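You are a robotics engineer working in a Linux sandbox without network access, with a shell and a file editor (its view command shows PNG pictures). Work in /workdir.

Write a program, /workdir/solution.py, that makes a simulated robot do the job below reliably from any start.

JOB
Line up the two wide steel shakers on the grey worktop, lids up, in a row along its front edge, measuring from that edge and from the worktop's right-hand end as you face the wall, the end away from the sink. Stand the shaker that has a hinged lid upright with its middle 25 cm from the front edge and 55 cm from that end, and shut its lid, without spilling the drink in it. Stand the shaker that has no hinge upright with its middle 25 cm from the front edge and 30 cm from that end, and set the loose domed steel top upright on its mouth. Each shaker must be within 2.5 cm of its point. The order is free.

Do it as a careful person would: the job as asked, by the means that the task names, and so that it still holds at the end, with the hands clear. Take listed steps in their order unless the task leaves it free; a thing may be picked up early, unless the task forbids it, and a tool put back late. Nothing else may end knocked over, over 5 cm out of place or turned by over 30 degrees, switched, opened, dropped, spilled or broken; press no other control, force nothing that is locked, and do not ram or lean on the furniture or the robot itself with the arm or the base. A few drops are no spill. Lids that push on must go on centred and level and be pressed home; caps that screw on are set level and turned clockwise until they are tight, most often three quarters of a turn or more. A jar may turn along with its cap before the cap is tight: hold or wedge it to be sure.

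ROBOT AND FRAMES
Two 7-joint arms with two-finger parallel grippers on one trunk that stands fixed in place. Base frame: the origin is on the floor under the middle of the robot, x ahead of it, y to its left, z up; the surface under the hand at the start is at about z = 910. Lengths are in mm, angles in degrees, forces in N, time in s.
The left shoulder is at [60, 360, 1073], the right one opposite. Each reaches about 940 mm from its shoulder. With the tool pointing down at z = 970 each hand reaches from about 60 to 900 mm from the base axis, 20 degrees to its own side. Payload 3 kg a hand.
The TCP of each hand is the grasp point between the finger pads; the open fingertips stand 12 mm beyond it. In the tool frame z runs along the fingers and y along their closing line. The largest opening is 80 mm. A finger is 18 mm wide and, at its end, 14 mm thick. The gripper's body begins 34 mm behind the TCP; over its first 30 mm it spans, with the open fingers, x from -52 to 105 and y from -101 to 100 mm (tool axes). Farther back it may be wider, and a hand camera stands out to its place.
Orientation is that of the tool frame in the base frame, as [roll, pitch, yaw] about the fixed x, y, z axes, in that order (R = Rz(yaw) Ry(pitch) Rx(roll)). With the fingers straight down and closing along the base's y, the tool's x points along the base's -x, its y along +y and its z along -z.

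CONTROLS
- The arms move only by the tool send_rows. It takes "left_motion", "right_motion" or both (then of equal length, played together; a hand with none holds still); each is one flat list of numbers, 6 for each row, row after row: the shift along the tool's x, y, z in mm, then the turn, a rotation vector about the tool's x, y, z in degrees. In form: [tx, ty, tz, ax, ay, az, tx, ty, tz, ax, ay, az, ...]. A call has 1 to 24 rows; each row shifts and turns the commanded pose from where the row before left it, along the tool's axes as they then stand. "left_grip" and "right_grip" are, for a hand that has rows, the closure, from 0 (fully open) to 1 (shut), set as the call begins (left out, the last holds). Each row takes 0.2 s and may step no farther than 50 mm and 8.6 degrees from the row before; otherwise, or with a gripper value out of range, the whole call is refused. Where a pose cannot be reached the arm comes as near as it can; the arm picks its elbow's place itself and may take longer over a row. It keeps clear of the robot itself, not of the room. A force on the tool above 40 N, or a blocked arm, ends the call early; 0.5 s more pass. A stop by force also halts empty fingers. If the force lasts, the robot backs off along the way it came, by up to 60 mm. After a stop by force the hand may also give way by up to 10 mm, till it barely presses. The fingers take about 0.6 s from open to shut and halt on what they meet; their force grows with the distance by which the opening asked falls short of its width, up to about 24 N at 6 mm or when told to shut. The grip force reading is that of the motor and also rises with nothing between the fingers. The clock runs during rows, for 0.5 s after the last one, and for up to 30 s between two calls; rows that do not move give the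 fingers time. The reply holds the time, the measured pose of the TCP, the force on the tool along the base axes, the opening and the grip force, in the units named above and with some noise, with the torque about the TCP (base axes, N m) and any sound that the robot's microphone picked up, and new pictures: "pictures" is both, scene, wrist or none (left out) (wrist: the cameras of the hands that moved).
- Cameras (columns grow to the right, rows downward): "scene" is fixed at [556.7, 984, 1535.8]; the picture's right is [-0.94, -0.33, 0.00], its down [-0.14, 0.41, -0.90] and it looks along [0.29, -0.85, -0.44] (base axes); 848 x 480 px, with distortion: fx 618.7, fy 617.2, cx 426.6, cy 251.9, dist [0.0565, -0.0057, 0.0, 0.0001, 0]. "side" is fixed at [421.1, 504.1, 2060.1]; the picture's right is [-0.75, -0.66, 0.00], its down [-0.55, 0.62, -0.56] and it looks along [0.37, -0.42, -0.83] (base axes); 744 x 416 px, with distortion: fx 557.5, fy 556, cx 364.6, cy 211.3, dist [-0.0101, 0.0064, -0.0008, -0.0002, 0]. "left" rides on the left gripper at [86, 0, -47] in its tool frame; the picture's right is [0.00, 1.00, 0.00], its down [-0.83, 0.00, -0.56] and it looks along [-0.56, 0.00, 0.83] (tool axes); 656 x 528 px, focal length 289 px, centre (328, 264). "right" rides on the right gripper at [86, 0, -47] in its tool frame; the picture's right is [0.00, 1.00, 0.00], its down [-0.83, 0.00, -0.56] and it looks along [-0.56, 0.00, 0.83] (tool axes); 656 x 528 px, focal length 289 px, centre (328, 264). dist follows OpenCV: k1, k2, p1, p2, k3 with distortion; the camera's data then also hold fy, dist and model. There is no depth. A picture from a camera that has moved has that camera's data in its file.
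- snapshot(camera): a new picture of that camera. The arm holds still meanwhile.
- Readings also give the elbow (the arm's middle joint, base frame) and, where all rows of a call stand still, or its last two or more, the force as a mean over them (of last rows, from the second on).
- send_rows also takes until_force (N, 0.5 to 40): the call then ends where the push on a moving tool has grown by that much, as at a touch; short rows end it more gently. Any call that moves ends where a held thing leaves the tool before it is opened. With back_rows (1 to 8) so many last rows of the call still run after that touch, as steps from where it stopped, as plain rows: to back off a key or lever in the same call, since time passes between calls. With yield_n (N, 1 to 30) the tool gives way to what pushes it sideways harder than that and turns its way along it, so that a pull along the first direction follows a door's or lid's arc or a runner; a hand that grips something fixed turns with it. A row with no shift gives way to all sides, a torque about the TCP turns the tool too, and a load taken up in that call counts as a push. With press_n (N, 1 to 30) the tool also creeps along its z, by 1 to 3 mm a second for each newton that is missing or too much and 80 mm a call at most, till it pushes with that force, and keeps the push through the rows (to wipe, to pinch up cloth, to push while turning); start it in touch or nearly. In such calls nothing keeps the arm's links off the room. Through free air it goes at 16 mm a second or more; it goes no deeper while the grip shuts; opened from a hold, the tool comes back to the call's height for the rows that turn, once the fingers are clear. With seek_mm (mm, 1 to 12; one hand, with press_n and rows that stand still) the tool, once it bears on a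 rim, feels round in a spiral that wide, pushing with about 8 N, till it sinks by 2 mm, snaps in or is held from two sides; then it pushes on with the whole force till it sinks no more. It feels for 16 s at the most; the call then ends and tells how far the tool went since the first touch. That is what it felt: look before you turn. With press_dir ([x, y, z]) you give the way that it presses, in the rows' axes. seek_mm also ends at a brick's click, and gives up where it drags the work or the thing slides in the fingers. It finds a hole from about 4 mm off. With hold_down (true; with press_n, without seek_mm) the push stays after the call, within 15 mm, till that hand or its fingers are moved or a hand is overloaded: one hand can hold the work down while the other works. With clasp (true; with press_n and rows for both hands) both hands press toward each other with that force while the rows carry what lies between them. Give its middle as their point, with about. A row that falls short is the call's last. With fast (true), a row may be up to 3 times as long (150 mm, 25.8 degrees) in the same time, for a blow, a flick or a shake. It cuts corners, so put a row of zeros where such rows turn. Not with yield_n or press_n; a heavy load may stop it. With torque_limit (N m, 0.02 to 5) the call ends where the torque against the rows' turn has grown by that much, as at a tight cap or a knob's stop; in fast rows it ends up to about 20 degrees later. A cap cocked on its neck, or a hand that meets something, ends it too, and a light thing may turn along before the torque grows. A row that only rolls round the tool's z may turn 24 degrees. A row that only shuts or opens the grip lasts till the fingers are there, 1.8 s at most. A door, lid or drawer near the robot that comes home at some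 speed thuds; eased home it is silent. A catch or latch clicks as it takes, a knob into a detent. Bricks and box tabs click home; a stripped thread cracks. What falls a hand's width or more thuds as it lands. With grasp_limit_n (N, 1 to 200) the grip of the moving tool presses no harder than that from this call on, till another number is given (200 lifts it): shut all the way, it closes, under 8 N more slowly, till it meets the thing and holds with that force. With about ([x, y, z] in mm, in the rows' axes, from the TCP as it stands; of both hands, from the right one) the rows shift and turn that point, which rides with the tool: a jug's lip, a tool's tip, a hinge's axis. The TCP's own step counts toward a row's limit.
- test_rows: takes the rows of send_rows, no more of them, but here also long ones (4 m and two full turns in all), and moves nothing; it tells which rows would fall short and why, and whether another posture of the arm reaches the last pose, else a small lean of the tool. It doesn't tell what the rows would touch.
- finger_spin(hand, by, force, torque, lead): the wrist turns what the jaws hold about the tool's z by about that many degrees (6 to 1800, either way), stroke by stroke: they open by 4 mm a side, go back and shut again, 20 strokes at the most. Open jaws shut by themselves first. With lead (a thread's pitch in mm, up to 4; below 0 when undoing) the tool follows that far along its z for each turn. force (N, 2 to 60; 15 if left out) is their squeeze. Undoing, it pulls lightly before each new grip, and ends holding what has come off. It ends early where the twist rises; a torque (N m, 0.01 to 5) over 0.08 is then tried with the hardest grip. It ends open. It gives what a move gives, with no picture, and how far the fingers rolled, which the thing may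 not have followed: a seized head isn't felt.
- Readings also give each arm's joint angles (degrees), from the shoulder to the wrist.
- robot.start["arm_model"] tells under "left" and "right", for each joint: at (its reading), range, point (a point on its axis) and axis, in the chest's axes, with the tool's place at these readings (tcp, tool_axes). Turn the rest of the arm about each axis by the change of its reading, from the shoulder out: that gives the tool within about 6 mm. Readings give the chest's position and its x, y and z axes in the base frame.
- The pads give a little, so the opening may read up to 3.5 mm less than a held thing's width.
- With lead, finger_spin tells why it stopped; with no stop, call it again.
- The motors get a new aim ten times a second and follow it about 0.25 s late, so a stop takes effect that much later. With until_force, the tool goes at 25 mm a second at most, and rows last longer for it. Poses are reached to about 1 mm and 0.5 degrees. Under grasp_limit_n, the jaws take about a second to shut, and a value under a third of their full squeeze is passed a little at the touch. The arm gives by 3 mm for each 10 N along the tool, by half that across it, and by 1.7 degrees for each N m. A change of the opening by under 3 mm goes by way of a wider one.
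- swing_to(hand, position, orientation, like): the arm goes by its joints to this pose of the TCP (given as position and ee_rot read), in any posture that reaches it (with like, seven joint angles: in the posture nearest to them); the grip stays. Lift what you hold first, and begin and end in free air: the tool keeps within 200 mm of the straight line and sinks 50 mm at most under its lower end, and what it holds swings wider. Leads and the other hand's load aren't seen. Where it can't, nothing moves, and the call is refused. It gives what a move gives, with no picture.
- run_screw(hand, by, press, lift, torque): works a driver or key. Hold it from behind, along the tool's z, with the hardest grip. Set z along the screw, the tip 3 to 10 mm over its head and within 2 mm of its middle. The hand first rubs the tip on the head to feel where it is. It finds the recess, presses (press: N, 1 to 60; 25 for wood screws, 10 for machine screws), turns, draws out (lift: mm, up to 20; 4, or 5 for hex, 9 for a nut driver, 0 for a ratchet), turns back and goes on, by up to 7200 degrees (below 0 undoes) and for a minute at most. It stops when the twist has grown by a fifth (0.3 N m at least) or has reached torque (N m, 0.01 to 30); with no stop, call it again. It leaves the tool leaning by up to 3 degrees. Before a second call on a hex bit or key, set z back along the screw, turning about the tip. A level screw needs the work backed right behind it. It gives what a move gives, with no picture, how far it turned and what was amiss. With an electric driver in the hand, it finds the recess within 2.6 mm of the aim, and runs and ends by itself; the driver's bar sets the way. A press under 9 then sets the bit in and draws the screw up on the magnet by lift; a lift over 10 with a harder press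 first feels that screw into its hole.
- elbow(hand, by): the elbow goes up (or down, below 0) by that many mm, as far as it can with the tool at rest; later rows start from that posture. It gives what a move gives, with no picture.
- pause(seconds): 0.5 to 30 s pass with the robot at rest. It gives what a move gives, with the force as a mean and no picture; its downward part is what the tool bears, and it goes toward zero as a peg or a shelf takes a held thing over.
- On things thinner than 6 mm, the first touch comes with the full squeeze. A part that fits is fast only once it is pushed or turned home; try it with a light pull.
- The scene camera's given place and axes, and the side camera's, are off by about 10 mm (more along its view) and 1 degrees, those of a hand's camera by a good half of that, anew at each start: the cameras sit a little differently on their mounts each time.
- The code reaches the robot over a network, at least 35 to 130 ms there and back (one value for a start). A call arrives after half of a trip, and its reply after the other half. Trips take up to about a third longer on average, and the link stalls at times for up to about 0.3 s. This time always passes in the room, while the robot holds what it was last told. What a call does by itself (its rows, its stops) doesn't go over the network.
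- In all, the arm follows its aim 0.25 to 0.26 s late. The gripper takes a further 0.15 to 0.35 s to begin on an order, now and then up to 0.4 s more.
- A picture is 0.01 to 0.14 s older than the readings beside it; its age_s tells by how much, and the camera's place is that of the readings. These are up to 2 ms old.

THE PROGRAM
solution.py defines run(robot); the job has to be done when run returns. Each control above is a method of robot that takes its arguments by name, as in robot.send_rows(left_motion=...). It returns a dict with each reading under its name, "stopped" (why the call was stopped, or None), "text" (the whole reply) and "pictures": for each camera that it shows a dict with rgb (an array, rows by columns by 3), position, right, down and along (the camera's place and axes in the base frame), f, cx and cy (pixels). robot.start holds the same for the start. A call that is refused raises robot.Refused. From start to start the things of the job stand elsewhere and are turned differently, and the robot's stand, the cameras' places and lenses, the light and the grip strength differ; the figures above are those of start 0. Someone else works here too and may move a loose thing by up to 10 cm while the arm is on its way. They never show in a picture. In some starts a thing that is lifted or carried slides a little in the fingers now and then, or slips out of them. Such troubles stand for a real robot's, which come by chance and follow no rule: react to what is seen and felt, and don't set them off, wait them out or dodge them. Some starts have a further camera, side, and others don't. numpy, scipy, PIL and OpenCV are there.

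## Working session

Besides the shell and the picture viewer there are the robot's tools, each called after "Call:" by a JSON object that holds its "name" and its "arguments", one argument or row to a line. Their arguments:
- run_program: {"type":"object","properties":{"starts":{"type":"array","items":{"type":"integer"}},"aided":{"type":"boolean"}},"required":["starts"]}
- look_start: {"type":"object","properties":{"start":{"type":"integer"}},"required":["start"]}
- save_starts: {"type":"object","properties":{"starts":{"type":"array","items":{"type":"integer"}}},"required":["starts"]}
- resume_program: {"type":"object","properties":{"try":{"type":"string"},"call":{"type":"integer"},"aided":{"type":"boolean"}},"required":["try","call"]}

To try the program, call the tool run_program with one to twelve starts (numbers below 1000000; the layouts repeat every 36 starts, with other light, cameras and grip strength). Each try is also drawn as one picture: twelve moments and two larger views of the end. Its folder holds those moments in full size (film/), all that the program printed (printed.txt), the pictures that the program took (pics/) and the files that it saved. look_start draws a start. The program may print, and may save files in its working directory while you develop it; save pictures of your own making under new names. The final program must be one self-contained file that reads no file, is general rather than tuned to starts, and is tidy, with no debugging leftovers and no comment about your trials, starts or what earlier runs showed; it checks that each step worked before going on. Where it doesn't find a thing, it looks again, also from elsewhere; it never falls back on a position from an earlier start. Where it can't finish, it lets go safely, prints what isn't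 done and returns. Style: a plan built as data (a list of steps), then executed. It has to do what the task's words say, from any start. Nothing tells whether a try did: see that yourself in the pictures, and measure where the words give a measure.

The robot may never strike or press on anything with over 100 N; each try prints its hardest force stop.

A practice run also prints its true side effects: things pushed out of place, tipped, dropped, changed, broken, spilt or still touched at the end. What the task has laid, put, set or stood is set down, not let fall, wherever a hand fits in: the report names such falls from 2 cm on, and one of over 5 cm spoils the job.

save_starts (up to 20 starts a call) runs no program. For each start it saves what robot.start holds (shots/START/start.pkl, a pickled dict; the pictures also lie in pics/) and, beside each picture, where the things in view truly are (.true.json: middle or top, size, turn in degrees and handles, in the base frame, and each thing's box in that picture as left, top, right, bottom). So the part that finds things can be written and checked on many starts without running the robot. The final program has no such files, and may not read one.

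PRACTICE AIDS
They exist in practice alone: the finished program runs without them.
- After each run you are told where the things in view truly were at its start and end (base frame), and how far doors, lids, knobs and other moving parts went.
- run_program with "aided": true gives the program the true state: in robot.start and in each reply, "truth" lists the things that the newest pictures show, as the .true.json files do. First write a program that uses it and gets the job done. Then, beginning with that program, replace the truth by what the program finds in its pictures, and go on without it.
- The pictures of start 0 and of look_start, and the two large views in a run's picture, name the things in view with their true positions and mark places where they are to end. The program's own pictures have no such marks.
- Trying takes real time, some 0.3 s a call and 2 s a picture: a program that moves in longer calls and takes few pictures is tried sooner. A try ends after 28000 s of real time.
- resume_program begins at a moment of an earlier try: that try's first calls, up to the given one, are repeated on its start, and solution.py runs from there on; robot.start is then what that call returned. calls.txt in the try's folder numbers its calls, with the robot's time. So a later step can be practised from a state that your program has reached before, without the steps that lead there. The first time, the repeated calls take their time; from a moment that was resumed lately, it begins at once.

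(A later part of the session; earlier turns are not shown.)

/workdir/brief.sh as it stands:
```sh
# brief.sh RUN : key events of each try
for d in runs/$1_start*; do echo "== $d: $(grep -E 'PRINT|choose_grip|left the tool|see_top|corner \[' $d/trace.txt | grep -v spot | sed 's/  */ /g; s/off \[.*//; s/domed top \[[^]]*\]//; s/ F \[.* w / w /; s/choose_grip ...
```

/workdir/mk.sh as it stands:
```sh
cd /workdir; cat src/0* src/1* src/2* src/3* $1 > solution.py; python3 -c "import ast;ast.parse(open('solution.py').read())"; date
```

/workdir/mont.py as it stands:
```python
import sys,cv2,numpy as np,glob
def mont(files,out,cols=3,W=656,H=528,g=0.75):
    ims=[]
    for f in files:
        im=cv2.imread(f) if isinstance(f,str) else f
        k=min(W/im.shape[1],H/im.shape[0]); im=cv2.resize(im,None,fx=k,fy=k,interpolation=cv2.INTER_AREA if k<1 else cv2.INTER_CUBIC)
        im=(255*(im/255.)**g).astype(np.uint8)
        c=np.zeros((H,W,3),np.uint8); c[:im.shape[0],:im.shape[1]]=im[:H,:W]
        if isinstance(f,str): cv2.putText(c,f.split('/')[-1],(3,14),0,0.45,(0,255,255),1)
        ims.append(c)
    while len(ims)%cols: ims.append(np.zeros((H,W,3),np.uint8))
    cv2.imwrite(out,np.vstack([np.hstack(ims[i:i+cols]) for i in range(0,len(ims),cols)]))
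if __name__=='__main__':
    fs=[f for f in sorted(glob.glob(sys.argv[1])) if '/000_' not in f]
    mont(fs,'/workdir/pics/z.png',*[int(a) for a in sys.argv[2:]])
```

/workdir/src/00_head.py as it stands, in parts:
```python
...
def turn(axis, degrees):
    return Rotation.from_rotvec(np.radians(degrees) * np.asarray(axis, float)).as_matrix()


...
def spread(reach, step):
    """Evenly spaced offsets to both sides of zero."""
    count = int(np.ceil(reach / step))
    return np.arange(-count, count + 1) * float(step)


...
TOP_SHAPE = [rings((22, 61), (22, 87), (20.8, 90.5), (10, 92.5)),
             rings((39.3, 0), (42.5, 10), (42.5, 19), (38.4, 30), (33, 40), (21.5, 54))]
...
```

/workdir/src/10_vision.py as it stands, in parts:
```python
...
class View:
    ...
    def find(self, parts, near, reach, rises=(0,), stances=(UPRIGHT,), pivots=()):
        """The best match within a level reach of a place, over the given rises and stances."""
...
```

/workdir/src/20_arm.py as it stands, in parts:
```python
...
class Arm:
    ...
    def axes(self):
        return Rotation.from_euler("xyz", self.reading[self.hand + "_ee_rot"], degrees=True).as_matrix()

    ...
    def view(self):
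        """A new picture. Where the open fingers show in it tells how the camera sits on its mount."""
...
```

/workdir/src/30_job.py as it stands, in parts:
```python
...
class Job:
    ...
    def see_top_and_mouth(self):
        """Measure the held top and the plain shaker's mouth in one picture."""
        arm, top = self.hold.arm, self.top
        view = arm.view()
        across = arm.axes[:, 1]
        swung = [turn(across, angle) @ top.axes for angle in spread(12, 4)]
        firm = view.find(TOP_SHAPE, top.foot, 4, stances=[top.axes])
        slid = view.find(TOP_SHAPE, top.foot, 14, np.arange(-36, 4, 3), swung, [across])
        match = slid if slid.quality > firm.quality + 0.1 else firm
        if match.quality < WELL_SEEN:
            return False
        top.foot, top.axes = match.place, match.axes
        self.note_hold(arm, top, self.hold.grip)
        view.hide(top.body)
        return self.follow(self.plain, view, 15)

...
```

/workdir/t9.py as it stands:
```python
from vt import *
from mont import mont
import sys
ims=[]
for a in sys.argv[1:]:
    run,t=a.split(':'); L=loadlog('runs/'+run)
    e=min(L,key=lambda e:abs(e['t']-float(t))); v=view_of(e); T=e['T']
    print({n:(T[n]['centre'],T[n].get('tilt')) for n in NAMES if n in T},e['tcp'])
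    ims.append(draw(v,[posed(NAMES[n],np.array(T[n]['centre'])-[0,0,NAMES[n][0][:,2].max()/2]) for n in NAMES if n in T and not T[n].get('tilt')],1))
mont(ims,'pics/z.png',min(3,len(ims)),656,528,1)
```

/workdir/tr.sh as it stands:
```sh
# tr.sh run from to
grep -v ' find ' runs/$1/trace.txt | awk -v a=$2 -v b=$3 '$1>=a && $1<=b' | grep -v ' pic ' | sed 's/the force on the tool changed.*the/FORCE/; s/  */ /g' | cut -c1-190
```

```bash
cd /workdir; python3 - <<'E'
def sub(f,a,b):
    s=open(f).read(); assert s.count(a)==1,(f,a,s.count(a)); open(f,'w').write(s.replace(a,b))
J='src/30_job.py'
sub(J,'''        across = arm.axes[:, 1]
        swung = [turn(across, angle) @ top.axes for angle in spread(12, 4)]
        firm = view.find(TOP_SHAPE, top.foot, 4, stances=[top.axes])
        slid = view.find(TOP_SHAPE, top.foot, 14, np.arange(-36, 4, 3), swung, [across])
        match = slid if slid.quality > firm.quality + 0.1 else firm
''','''        across, slides = arm.axes[:, 1], np.arange(-36, 4, 3)
        swings = [turn(across, angle) @ top.axes for angle in spread(12, 4)]
        straight = view.find(TOP_SHAPE, top.foot, 6, slides, [top.axes])
        swung = view.find(TOP_SHAPE, top.foot, 14, slides, swings, [across])
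        match = swung if swung.quality > straight.quality + 0.15 else straight
''')
E
sh mk.sh dev/wrap.py
```

```text
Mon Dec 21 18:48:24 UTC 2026
```

Call:
{"name": "run_program", "arguments": {
  "starts": [129,130,131,132,133,134,135,137,139,140,141,142],
  "aided": true
}}

```text
start 129: the program ran to its end; ended at 232 s after 101 calls; force stops 0; side effects: none; picture: runs/016_start129/film.png
truly, at the start (base frame, mm): steel shaker middle [922.0, 250.0, 993.0], turned 0.0 degrees; right back bar worktop top [888.0, 67.0, 910.0], turned -90.0 degrees; shaker lid middle [922.0, 321.0, 1122.0], turned to 115.2 degrees (shut 0.0, open 120.0); cocktail shaker middle [758.0, -37.0, 981.0], turned 49.0 degrees; shaker top middle [802.0, -300.0, 956.0], turned 0.0 degrees
truly, at the end (base frame, mm): steel shaker middle [832.0, 101.0, 993.0], turned -4.0 degrees; right back bar worktop top [888.0, 67.0, 910.0], turned -90.0 degrees; shaker lid middle [832.0, 99.0, 1080.0], turned to -0.0 degrees (shut 0.0, open 120.0); cocktail shaker middle [831.0, -146.0, 981.0], turned 51.0 degrees; shaker top middle [830.0, -146.0, 1088.0], turned 0.0 degrees
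truly, parts that move: shaker lid turns from 0 (shut) to 120 (open) degrees: 115.2 at the start, -0 to 115.7 on the way, -0 at the end; spray bottle trigger turns from 0 (shut) to 20 (open) degrees: -0 at the start, -0 to -0 on the way, -0 at the end
stand the plain shaker on its point: the plain shaker is no longer under the hand

start 130: the program ran to its end; ended at 221 s after 88 calls; force stops 0; side effects: none; picture: runs/016_start130/film.png
truly, at the start (base frame, mm): steel shaker middle [881.0, 150.0, 993.0], turned 0.0 degrees; right back bar worktop top [838.0, -33.0, 910.0], turned -90.0 degrees; shaker lid middle [881.0, 221.0, 1122.0], turned to 115.2 degrees (shut 0.0, open 120.0); cocktail shaker middle [741.0, -119.0, 981.0], turned -105.0 degrees; shaker top middle [761.0, -400.0, 956.0], turned 0.0 degrees
truly, at the end (base frame, mm): steel shaker middle [780.0, -3.0, 993.0], turned -5.0 degrees; right back bar worktop top [838.0, -33.0, 910.0], turned -90.0 degrees; shaker lid middle [780.0, -4.0, 1080.0], turned to -0.0 degrees (shut 0.0, open 120.0); cocktail shaker middle [780.0, -254.0, 981.0], turned -106.0 degrees; shaker top middle [779.0, -255.0, 1088.0], turned 0.0 degrees
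truly, parts that move: shaker lid turns from 0 (shut) to 120 (open) degrees: 115.2 at the start, -0 to 115.9 on the way, -0 at the end; spray bottle trigger turns from 0 (shut) to 20 (open) degrees: -0 at the start, -0 to -0 on the way, -0 at the end

start 131: the program ran to its end; ended at 224 s after 94 calls; force stops 0; side effects: none; picture: runs/016_start131/film.png
truly, at the start (base frame, mm): steel shaker middle [915.0, 203.0, 993.0], turned 4.0 degrees; right back bar worktop top [838.0, 17.0, 910.0], turned -90.0 degrees; shaker lid middle [910.0, 274.0, 1122.0], turned to 115.2 degrees (shut 0.0, open 120.0); cocktail shaker middle [768.0, -86.0, 981.0], turned -21.0 degrees; shaker top middle [788.0, -348.0, 956.0], turned -99.0 degrees
truly, at the end (base frame, mm): steel shaker middle [780.0, 52.0, 993.0], turned 3.0 degrees; right back bar worktop top [838.0, 17.0, 910.0], turned -90.0 degrees; shaker lid middle [780.0, 50.0, 1080.0], turned to -0.0 degrees (shut 0.0, open 120.0); cocktail shaker middle [779.0, -194.0, 981.0], turned -17.0 degrees; shaker top middle [778.0, -193.0, 1088.0], turned -99.0 degrees
truly, parts that move: shaker lid turns from 0 (shut) to 120 (open) degrees: 115.2 at the start, -0 to 115.7 on the way, -0 at the end; spray bottle trigger turns from 0 (shut) to 20 (open) degrees: -0 at the start, -0 to -0 on the way, -0 at the end; glasswasher start button slides from 0 (shut) to 2 (open) mm: -0 at the start, -0 to -0 on the way, -0 at the end

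start 132: the program ran to its end; ended at 209 s after 88 calls; force stops 0; side effects: none; picture: runs/016_start132/film.png
truly, at the start (base frame, mm): steel shaker middle [884.0, 250.0, 993.0], turned 0.0 degrees; right back bar worktop top [838.0, 67.0, 910.0], turned -90.0 degrees; shaker lid middle [884.0, 321.0, 1122.0], turned to 115.2 degrees (shut 0.0, open 120.0); cocktail shaker middle [719.0, -32.0, 981.0], turned 154.0 degrees; shaker top middle [761.0, -288.0, 956.0], turned -25.0 degrees
truly, at the end (base frame, mm): steel shaker middle [779.0, 96.0, 993.0], turned -1.0 degrees; right back bar worktop top [838.0, 67.0, 910.0], turned -90.0 degrees; shaker lid middle [779.0, 95.0, 1080.0], turned to -0.0 degrees (shut 0.0, open 120.0); cocktail shaker middle [780.0, -152.0, 981.0], turned 153.0 degrees; shaker top middle [779.0, -152.0, 1088.0], turned -25.0 degrees
truly, parts that move: shaker lid turns from 0 (shut) to 120 (open) degrees: 115.2 at the start, -0 to 115.6 on the way, -0 at the end; spray bottle trigger turns from 0 (shut) to 20 (open) degrees: -0 at the start, -0 to -0 on the way, -0 at the end

start 133: the program ran to its end; ended at 214 s after 88 calls; force stops 0; side effects: none; picture: runs/016_start133/film.png
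truly, at the start (base frame, mm): steel shaker middle [890.0, 200.0, 993.0], turned 0.0 degrees; right back bar worktop top [838.0, 17.0, 910.0], turned -90.0 degrees; shaker lid middle [890.0, 271.0, 1122.0], turned to 115.2 degrees (shut 0.0, open 120.0); cocktail shaker middle [767.0, -68.0, 981.0], turned -148.0 degrees; shaker top middle [776.0, -321.0, 956.0], turned 171.0 degrees
truly, at the end (base frame, mm): steel shaker middle [776.0, 48.0, 993.0], turned -5.0 degrees; right back bar worktop top [838.0, 17.0, 910.0], turned -90.0 degrees; shaker lid middle [776.0, 47.0, 1080.0], turned to -0.0 degrees (shut 0.0, open 120.0); cocktail shaker middle [780.0, -197.0, 981.0], turned -144.0 degrees; shaker top middle [779.0, -197.0, 1088.0], turned 171.0 degrees
truly, parts that move: shaker lid turns from 0 (shut) to 120 (open) degrees: 115.2 at the start, -0 to 115.8 on the way, -0 at the end; spray bottle trigger turns from 0 (shut) to 20 (open) degrees: -0 at the start, -0 to -0 on the way, -0 at the end

start 134: the program ran to its end; ended at 220 s after 88 calls; force stops 0; side effects: none; picture: runs/016_start134/film.png
truly, at the start (base frame, mm): steel shaker middle [897.0, 200.0, 993.0], turned 0.0 degrees; right back bar worktop top [838.0, 17.0, 910.0], turned -90.0 degrees; shaker lid middle [897.0, 271.0, 1122.0], turned to 115.2 degrees (shut 0.0, open 120.0); cocktail shaker middle [801.0, -63.0, 981.0], turned 162.0 degrees; shaker top middle [848.0, -358.0, 956.0], turned -180.0 degrees
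truly, at the end (base frame, mm): steel shaker middle [780.0, 52.0, 993.0], turned 0.0 degrees; right back bar worktop top [838.0, 17.0, 910.0], turned -90.0 degrees; shaker lid middle [780.0, 50.0, 1080.0], turned to -0.0 degrees (shut 0.0, open 120.0); cocktail shaker middle [781.0, -194.0, 981.0], turned 167.0 degrees; shaker top middle [781.0, -192.0, 1088.0], turned -180.0 degrees
truly, parts that move: shaker lid turns from 0 (shut) to 120 (open) degrees: 115.2 at the start, -0 to 115.8 on the way, -0 at the end; spray bottle trigger turns from 0 (shut) to 20 (open) degrees: -0 at the start, -0 to -0 on the way, -0 at the end; glasswasher start button slides from 0 (shut) to 2 (open) mm: -0 at the start, -0 to -0 on the way, -0 at the end

start 135: the program ran to its end; ended at 215 s after 88 calls; force stops 0; side effects: none; picture: runs/016_start135/film.png
truly, at the start (base frame, mm): steel shaker middle [860.0, 150.0, 993.0], turned 0.0 degrees; right back bar worktop top [838.0, -33.0, 910.0], turned -90.0 degrees; shaker lid middle [860.0, 221.0, 1122.0], turned to 115.2 degrees (shut 0.0, open 120.0); cocktail shaker middle [770.0, -130.0, 981.0], turned 22.0 degrees; shaker top middle [757.0, -371.0, 956.0], turned -68.0 degrees
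truly, at the end (base frame, mm): steel shaker middle [782.0, -2.0, 993.0], turned -2.0 degrees; right back bar worktop top [838.0, -33.0, 910.0], turned -90.0 degrees; shaker lid middle [782.0, -3.0, 1080.0], turned to -0.0 degrees (shut 0.0, open 120.0); cocktail shaker middle [781.0, -252.0, 981.0], turned 22.0 degrees; shaker top middle [780.0, -252.0, 1088.0], turned -66.0 degrees
truly, parts that move: shaker lid turns from 0 (shut) to 120 (open) degrees: 115.2 at the start, -0 to 115.4 on the way, -0 at the end; spray bottle trigger turns from 0 (shut) to 20 (open) degrees: -0 at the start, -0 to -0 on the way, -0 at the end

start 137: the program ran to its end; ended at 212 s after 88 calls; force stops 0; side effects: none; picture: runs/016_start137/film.png
truly, at the start (base frame, mm): steel shaker middle [899.0, 250.0, 993.0], turned 0.0 degrees; right back bar worktop top [838.0, 67.0, 910.0], turned -90.0 degrees; shaker lid middle [899.0, 321.0, 1122.0], turned to 115.2 degrees (shut 0.0, open 120.0); cocktail shaker middle [769.0, -30.0, 981.0], turned -34.0 degrees; shaker top middle [771.0, -289.0, 956.0], turned -122.0 degrees
truly, at the end (base frame, mm): steel shaker middle [778.0, 98.0, 993.0], turned -1.0 degrees; right back bar worktop top [838.0, 67.0, 910.0], turned -90.0 degrees; shaker lid middle [778.0, 97.0, 1080.0], turned to -0.0 degrees (shut 0.0, open 120.0); cocktail shaker middle [779.0, -146.0, 981.0], turned -29.0 degrees; shaker top middle [778.0, -145.0, 1088.0], turned -122.0 degrees
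truly, parts that move: shaker lid turns from 0 (shut) to 120 (open) degrees: 115.2 at the start, -0 to 115.6 on the way, -0 at the end; spray bottle trigger turns from 0 (shut) to 20 (open) degrees: -0 at the start, -0 to -0 on the way, -0 at the end

start 139: the program ran to its end; ended at 215 s after 88 calls; force stops 0; side effects: none; picture: runs/016_start139/film.png
truly, at the start (base frame, mm): steel shaker middle [878.0, 150.0, 993.0], turned 0.0 degrees; right back bar worktop top [838.0, -33.0, 910.0], turned -90.0 degrees; shaker lid middle [878.0, 221.0, 1122.0], turned to 115.2 degrees (shut 0.0, open 120.0); cocktail shaker middle [744.0, -111.0, 981.0], turned -97.0 degrees; shaker top middle [747.0, -376.0, 956.0], turned -130.0 degrees; liqueur bottle middle [964.0, -276.0, 1556.0], turned -101.0 degrees; liqueur bottle middle [966.0, -184.0, 1556.0], turned -81.0 degrees
truly, at the end (base frame, mm): steel shaker middle [780.0, 2.0, 993.0], turned -4.0 degrees; right back bar worktop top [838.0, -33.0, 910.0], turned -90.0 degrees; shaker lid middle [780.0, 1.0, 1080.0], turned to -0.0 degrees (shut 0.0, open 120.0); cocktail shaker middle [783.0, -245.0, 981.0], turned -92.0 degrees; shaker top middle [784.0, -245.0, 1088.0], turned -130.0 degrees
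truly, parts that move: shaker lid turns from 0 (shut) to 120 (open) degrees: 115.2 at the start, -0 to 115.6 on the way, -0 at the end; spray bottle trigger turns from 0 (shut) to 20 (open) degrees: -0 at the start, -0 to -0 on the way, -0 at the end; glasswasher start button slides from 0 (shut) to 2 (open) mm: -0 at the start, -0 to -0 on the way, -0 at the end

start 140: the program ran to its end; ended at 215 s after 88 calls; force stops 0; side effects: none; picture: runs/016_start140/film.png
truly, at the start (base frame, mm): steel shaker middle [898.0, 250.0, 993.0], turned 0.0 degrees; right back bar worktop top [838.0, 67.0, 910.0], turned -90.0 degrees; shaker lid middle [898.0, 321.0, 1122.0], turned to 115.2 degrees (shut 0.0, open 120.0); cocktail shaker middle [748.0, -20.0, 981.0], turned 0.0 degrees; shaker top middle [769.0, -263.0, 956.0], turned 130.0 degrees
truly, at the end (base frame, mm): steel shaker middle [780.0, 103.0, 993.0], turned -5.0 degrees; right back bar worktop top [838.0, 67.0, 910.0], turned -90.0 degrees; shaker lid middle [780.0, 101.0, 1080.0], turned to -0.0 degrees (shut 0.0, open 120.0); cocktail shaker middle [779.0, -151.0, 981.0], turned 0.0 degrees; shaker top middle [778.0, -151.0, 1088.0], turned 129.0 degrees
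truly, parts that move: shaker lid turns from 0 (shut) to 120 (open) degrees: 115.2 at the start, -0 to 116.2 on the way, -0 at the end; spray bottle trigger turns from 0 (shut) to 20 (open) degrees: -0 at the start, -0 to -0 on the way, -0 at the end

start 141: the program ran to its end; ended at 212 s after 88 calls; force stops 0; side effects: none; picture: runs/016_start141/film.png
truly, at the start (base frame, mm): steel shaker middle [859.0, 192.0, 993.0], turned -8.0 degrees; right back bar worktop top [838.0, 17.0, 910.0], turned -90.0 degrees; shaker lid middle [869.0, 262.0, 1122.0], turned to 115.2 degrees (shut 0.0, open 120.0); cocktail shaker middle [758.0, -85.0, 981.0], turned -114.0 degrees; shaker top middle [792.0, -343.0, 956.0], turned 98.0 degrees
truly, at the end (base frame, mm): steel shaker middle [782.0, 49.0, 993.0], turned -11.0 degrees; right back bar worktop top [838.0, 17.0, 910.0], turned -90.0 degrees; shaker lid middle [782.0, 48.0, 1080.0], turned to -0.0 degrees (shut 0.0, open 120.0); cocktail shaker middle [780.0, -196.0, 981.0], turned -109.0 degrees; shaker top middle [780.0, -195.0, 1088.0], turned 98.0 degrees
truly, parts that move: shaker lid turns from 0 (shut) to 120 (open) degrees: 115.2 at the start, -0 to 116.2 on the way, -0 at the end; spray bottle trigger turns from 0 (shut) to 20 (open) degrees: -0 at the start, -0 to -0 on the way, -0 at the end

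start 142: the program ran to its end; ended at 239 s after 95 calls; force stops 0; side effects: none; picture: runs/016_start142/film.png
truly, at the start (base frame, mm): steel shaker middle [900.0, 252.0, 993.0], turned -2.0 degrees; right back bar worktop top [838.0, 67.0, 910.0], turned -90.0 degrees; shaker lid middle [903.0, 323.0, 1122.0], turned to 115.2 degrees (shut 0.0, open 120.0); cocktail shaker middle [797.0, -18.0, 981.0], turned -3.0 degrees; shaker top middle [823.0, -267.0, 956.0], turned -120.0 degrees
truly, at the end (base frame, mm): steel shaker middle [781.0, 101.0, 993.0], turned -6.0 degrees; right back bar worktop top [838.0, 67.0, 910.0], turned -90.0 degrees; shaker lid middle [781.0, 99.0, 1080.0], turned to -0.0 degrees (shut 0.0, open 120.0); cocktail shaker middle [777.0, -151.0, 981.0], turned -5.0 degrees; shaker top middle [776.0, -151.0, 1088.0], turned -120.0 degrees
truly, parts that move: shaker lid turns from 0 (shut) to 120 (open) degrees: 115.2 at the start, -0 to 116.4 on the way, -0 at the end; spray bottle trigger turns from 0 (shut) to 20 (open) degrees: -0 at the start, -0 to -0 on the way, -0 at the end
stand the plain shaker on its point: the plain shaker is no longer under the hand
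```

```bash
cd /workdir; sh brief.sh 016 | cut -c1-330 | grep -E 'start(129|131|142)'; sh tr.sh 016_start129 58 85 | cut -c1-150; sh tr.sh 016_start131 180 215 | cut -c1-150; cat > margins.py <<'E'
import glob,re,sys,collections,numpy as np
Q=collections.defaultdict(list)
for d in sorted(sum([glob.glob(f'runs/{r}_start*') for r in sys.argv[1:]],[])):
    qs=[]
    for l in open(d+'/trace.txt'):
        m=re.search(r' find reach (\d+) q ([\d.-]+)',l)
        if m: qs.append((int(m[1]),float(m[2]))); continue
        m=re.search(r' follow (True|False) (\w+) \w+ \[(.*?)\].*?(lid \[.*?\])?( true|$)',l)
        if m and qs:
            up=float(m[3].split()[2])>950; lid=re.search(r'lid \[(.*?)\]',l); shut=bool(lid) and float(lid[1].split()[1])==0
            Q[(m[2],m[1],qs[0][0] if m[2]=='domed' else qs[-1][0],'up' if up else 'shut' if shut else '')].append((max(q for _,q in qs) if m[2]=='domed' else qs[-1][1],d[5:],l.split()[0]))
        if ' pic ' in l or m: qs=[]
for k,v in sorted(Q.items()):
    v.sort(); print(k,len(v),'median',v[len(v)//2][0],v[:2] if k[1]=='True' else v[-2:])
E
python3 margins.py 014 015 016
```

```text
== runs/016_start129:  21.9 K  582. -446. 0.77 0.0| 36.2 K  580. -450. 0.75 0.0| 62.4 G 12 27 | 72.5 PRINT stand the plain shaker on its point: the plain shaker is no longer under the hand| 76.1 G 12 27 | 115.1 G 16 48 | 172.6 G 0 34 | 194.3 TM True  slant 0.1 |
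== runs/016_start131:  23.4 K  532.3 -495.4 0.78 0.5| 39.5 K  530. -498. 0.74 0.0| 67.6 G 12 27 | 105.6 G 14 55 | 164.1 G 10 34 | 184.6 TM True  slant 0.0 |
== runs/016_start142:  24.6 K  530. -450. 0.78 0.0| 41.7 K  528. -450. 0.75 0.0| 68.7 G 12 27 | 79.4 PRINT stand the plain shaker on its point: the plain shaker is no longer under the hand| 83.6 G 13 27 | 124.9 G 16 48 | 185.2 G 40 41 | 206.3 TM True  slant 0.0 |
 58.8 move r 10 [757.0, -299.8, 1219.0] [180. -34. 0.] F [0.3, 0.1, -0.5] T [0.01, -0.04, 0.01] w 80.0 
 58.8 follow True domed top [ 805.1 -297.5 910. ] slant 0.0 ERR [3.1 2.5 0.2] true tilt 0
 62.4 move r 8 [712.2, -31.1, 1220.4] [180. -34. 0.] F [-0.2, 0.6, 0.0] T [-0.03, 0.02, -0.01] w 80.0 
 62.4 follow True plain shaker [759.9 -35.3 910. ] slant 0.0 ERR [1.9 1.7 0. ] true tilt 0
 62.4 choose_grip head 12 tilt 27 off [ -6.8 38.6 126. ]
 66.0 move r 3 [754.2, 2.3, 1219.3] [175. -27. 12.] F [-0.1, -0.4, -0.6] T [0.0, 0.01, -0.02] w 34.2 
 72.5 move r 7 [753.6, 3.0, 1076.7] [176. -27. 12.] F [0.6, -0.2, 0.3] T [0.02, 0.0, 0.0] w 34.2 
 72.5 follow False plain shaker [759.9 -35.3 910. ] slant 0.0 ERR [-54.1 -10.3 0. ] true tilt 0
 72.5 PRINT stand the plain shaker on its point: the plain shaker is no longer under the hand
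 74.9 move r 8 [751.9, 4.0, 1219.1] [176. -27. 12.] F [0.6, 0.3, 0.4] T [0.01, 0.0, 0.01] w 34.2 
 76.1 move r 3 [714.1, -34.9, 1220.3] [-180. -34. -0.] F [0.4, -0.1, -0.2] T [-0.01, -0.03, 0.05] w 79.2 
 76.1 follow False plain shaker [759.9 -35.3 910. ] slant 0.0 ERR [-54.1 -10.3 0. ] true tilt 0
 76.1 follow True plain shaker [816.6 -23.4 910. ] slant 0.0 ERR [2.6 1.6 0. ] true tilt 0
 76.1 choose_grip head 12 tilt 27 off [ -6.8 38.6 126. ]
 79.9 move r 3 [775.9, -2.4, 1220.6] [175. -27. 12.] F [0.2, -0.6, 0.8] T [-0.03, 0.02, 0.03] w 34.2 
 180.4 set_opening r 5 [789.6, -347.2, 984.8] [180. -34. 10.] F [-0.8, -0.6, 0.2] T [0.02, 0.03, 0.0] w 45.3 
 184.6 move r 18 [700.3, -249.2, 1161.8] [180. -34. 10.] F [-0.2, -0.4, -1.1] T [0.0, 0.01, 0.0] w 45.3 
 184.6 follow True plain shaker [ 780.5 -191. 910. ] slant 0.0 ERR [0.5 3. 0. ] true tilt 0
 184.6 see_top_and_mouth True domed top [ 699.5 -248.7 1087.9] slant 0.0 ERR [1.5 1.3 0.2] true tilt 0
 192.0 move r 10 [781.0, -191.0, 1161.9] [180. -34. 10.] F [0.3, -0.6, -1.0] T [0.01, 0.0, -0.02] w 45.3 
 195.9 move r 22 [780.5, -191.5, 1126.7] [180. -34. 10.] F [0.1, -0.8, 0.9] T [0.02, 0.05, 0.02] w 44.9 stopped in row 17 (right hand): FORCE 
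 197.5 move r 5 [783.0, -191.3, 1131.3] [180. -34. 10.] F [0.8, 0.0, -1.0] T [-0.02, 0.01, -0.02] w 44.9 
 199.1 move r 10 [783.4, -191.8, 1126.3] [180. -34. 10.] F [-0.3, -1.0, 0.0] T [0.0, -0.01, 0.03] w 44.9 stopped in row 5 (right hand): FORCE 
 200.7 move r 5 [780.9, -189.5, 1133.1] [180. -34. 10.] F [-0.8, -0.3, -1.3] T [0.01, 0.02, -0.04] w 44.9 
 202.2 move r 11 [779.8, -189.5, 1126.5] [180. -34. 10.] F [0.0, 1.0, 0.0] T [-0.01, -0.02, 0.01] w 44.9 stopped in row 5 (right hand): FORCE 
 203.8 move r 5 [781.7, -194.0, 1132.7] [180. -34. 10.] F [0.8, -0.7, -0.8] T [0.02, -0.01, 0.0] w 44.9 
 206.2 move r 11 [779.6, -192.4, 1116.4] [180. -34. 10.] F [0.9, 0.7, 0.4] T [0.02, -0.03, -0.03] w 44.9 stopped in row 9 (right hand): FORCE 
 208.2 set_opening r 5 [780.3, -193.1, 1116.4] [180. -34. 10.] F [0.4, -0.2, -0.8] T [0.04, -0.01, 0.02] w 80.3 
 210.0 move r 6 [779.6, -194.4, 1220.6] [180. -34. 10.] F [0.0, 0.6, -0.6] T [-0.01, 0.0, 0.03] w 80.3 
 211.2 move r 3 [733.1, -191.1, 1219.6] [-180. -34. -0.] F [0.5, -0.1, 0.6] T [-0.05, 0.0, -0.02] w 80.3 
 211.2 follow True domed top [ 780.1 -191.1 1042. ] slant 0.0 ERR [2.1 1.9 0.2] true tilt 0
 213.6 move r 4 [635.4, -191.4, 1220.3] [-180. -34. 0.] F [0.5, 0.7, -0.6] T [0.01, -0.01, 0.01] w 80.3 
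 213.6 follow True domed top [ 778.4 -190.8 1042. ] slant 0.0 ERR [0.4 2.2 0.2] true tilt 0
('domed', 'False', 8, '') 1 median 0.06 [(0.06, '015_start128', '190.9')]
('domed', 'False', 20, '') 1 median 0.04 [(0.04, '015_start128', '194.9')]
('domed', 'True', 8, '') 31 median 0.72 [(0.63, '016_start141', '174.1'), (0.65, '016_start129', '185.4')]
('domed', 'True', 16, '') 30 median 0.68 [(0.62, '016_start130', '64.9'), (0.63, '016_start132', '60.3')]
('domed', 'True', 20, '') 31 median 0.71 [(0.64, '014_start4', '93.0'), (0.64, '015_start119', '199.7')]
('domed', 'True', 20, 'up') 60 median 0.68 [(0.59, '016_start132', '198.9'), (0.59, '016_start140', '204.1')]
('domed', 'True', 130, '') 1 median 0.63 [(0.63, '015_start128', '194.9')]
('hinged', 'True', 8, '') 126 median 0.75 [(0.47, '016_start137', '146.5'), (0.53, '016_start135', '150.2')]
('hinged', 'True', 20, '') 62 median 0.79 [(0.73, '014_start52', '102.2'), (0.74, '015_start118', '126.0')]
('hinged', 'True', 20, 'shut') 60 median 0.59 [(0.49, '015_start125', '194.6'), (0.5, '014_start28', '210.4')]
('plain', 'False', 8, '') 3 median 0.03 [(0.03, '016_start142', '79.4'), (0.05, '015_start111', '75.5')]
('plain', 'False', 20, '') 3 median 0.11 [(0.11, '016_start129', '76.1'), (0.15, '016_start142', '83.6')]
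('plain', 'True', 8, '') 31 median 0.81 [(0.73, '015_start111', '89.3'), (0.73, '016_start129', '86.7')]
('plain', 'True', 15, '') 32 median 0.83 [(0.76, '015_start111', '198.8'), (0.76, '015_start119', '222.9')]
('plain', 'True', 20, '') 63 median 0.79 [(0.72, '014_start16', '97.3'), (0.72, '014_start5', '94.9')]
('plain', 'True', 130, '') 3 median 0.79 [(0.75, '015_start111', '79.4'), (0.79, '016_start129', '76.1')]
```

```bash
cd /workdir; python3 - <<'E'
import glob,re,numpy as np
for d in sorted(glob.glob('runs/01[56]_start*')):
    L=open(d+'/trace.txt').read().split('\n')
    for i,l in enumerate(L):
        if 'see_top_and_mouth True' in l:
            e=lambda s:np.array(re.search(r'ERR \[(.*?)\]',s)[1].split(),float)
            n=0
            for m in L[i+1:]:
                if 'set_opening' in m or 'see_top' in m: break
                n+='stopped' in m
            print(d[5:],(e(L[i-1])-e(l))[:2].round(1),n,end=' | ')
E
grep -B3 -A0 'follow True hinged' runs/016_start137/trace.txt | grep -E ' find ' | cut -c1-80; python3 t9.py 016_start137:146.5 016_start135:150.2 015_start125:194.6
```

```text
015_start110 [-1.   0.1] 2 | 015_start111 [-0.1  1.5] 1 | 015_start114 [-0.7  0.5] 1 | 015_start115 [-0.1  1.2] 1 | 015_start117 [ 0.3 -0.9] 1 | 015_start118 [-0.6  0.8] 1 | 015_start119 [-0.1 -0.2] 1 | 015_start122 [0.9 0.9] 1 | 015_start123 [0.1 0.8] 1 | 015_start125 [-0.4  0.8] 1 | 015_start126 [-1.4  0.9] 1 | 015_start128 [-0.2  0.9] 1 | 016_start129 [1.6 1.7] 4 | 016_start130 [ 0.4 -0.3] 1 | 016_start131 [-1.   1.7] 4 | 016_start132 [-0.9 -1. ] 1 | 016_start133 [-1.   0.8] 1 | 016_start134 [0.2 2. ] 1 | 016_start135 [-0.1  0.7] 1 | 016_start137 [-0.7  1.5] 1 | 016_start139 [-0.8  1.7] 1 | 016_start140 [-1.3  0. ] 1 | 016_start141 [0.  0.9] 1 | 016_start142 [0.8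 0. ] 1 |  102.9 find reach 16 q 0.51 [ 848.5  253.7 1226.8] slant 146.0
 102.9 find reach 20 q 0.79 [897.1 249.  910. ] slant 0.0
 111.9 find reach 8 q 0.81 [898.6 248.3 910. ] slant 0.0
 114.5 find reach 8 q 0.85 [898.6 248.9 910. ] slant 0.0
 117.1 find reach 8 q 0.72 [898.7 249.3 910. ] slant 0.0
 140.0 find reach 20 q 0.79 [776.   96.7 910. ] slant 0.0
 146.5 find reach 8 q 0.47 [776.3 100.2 910. ] slant 0.0
 157.2 find reach 20 q 0.62 [775.7  97.  910. ] slant 0.0
 207.9 find reach 20 q 0.61 [776.  97. 910.] slant 0.0
{'cocktail shaker': ([780.0, -147.0, 981.0], 0), 'steel shaker': ([778.0, 98.0, 993.0], 0), 'shaker top': ([771.0, -289.0, 956.0], 0)} [ 781.5  229.9 1150.1]
{'cocktail shaker': ([781.0, -252.0, 981.0], 0), 'steel shaker': ([782.0, -2.0, 993.0], 0), 'shaker top': ([757.0, -371.0, 956.0], 0)} [ 787.2  127.1 1152.1]
{'cocktail shaker': ([777.0, -198.0, 981.0], 0), 'steel shaker': ([782.0, 50.0, 993.0], 0), 'shaker top': ([776.0, -198.0, 1088.0], 0)} [ 736.4   50.6 1220.5]
```

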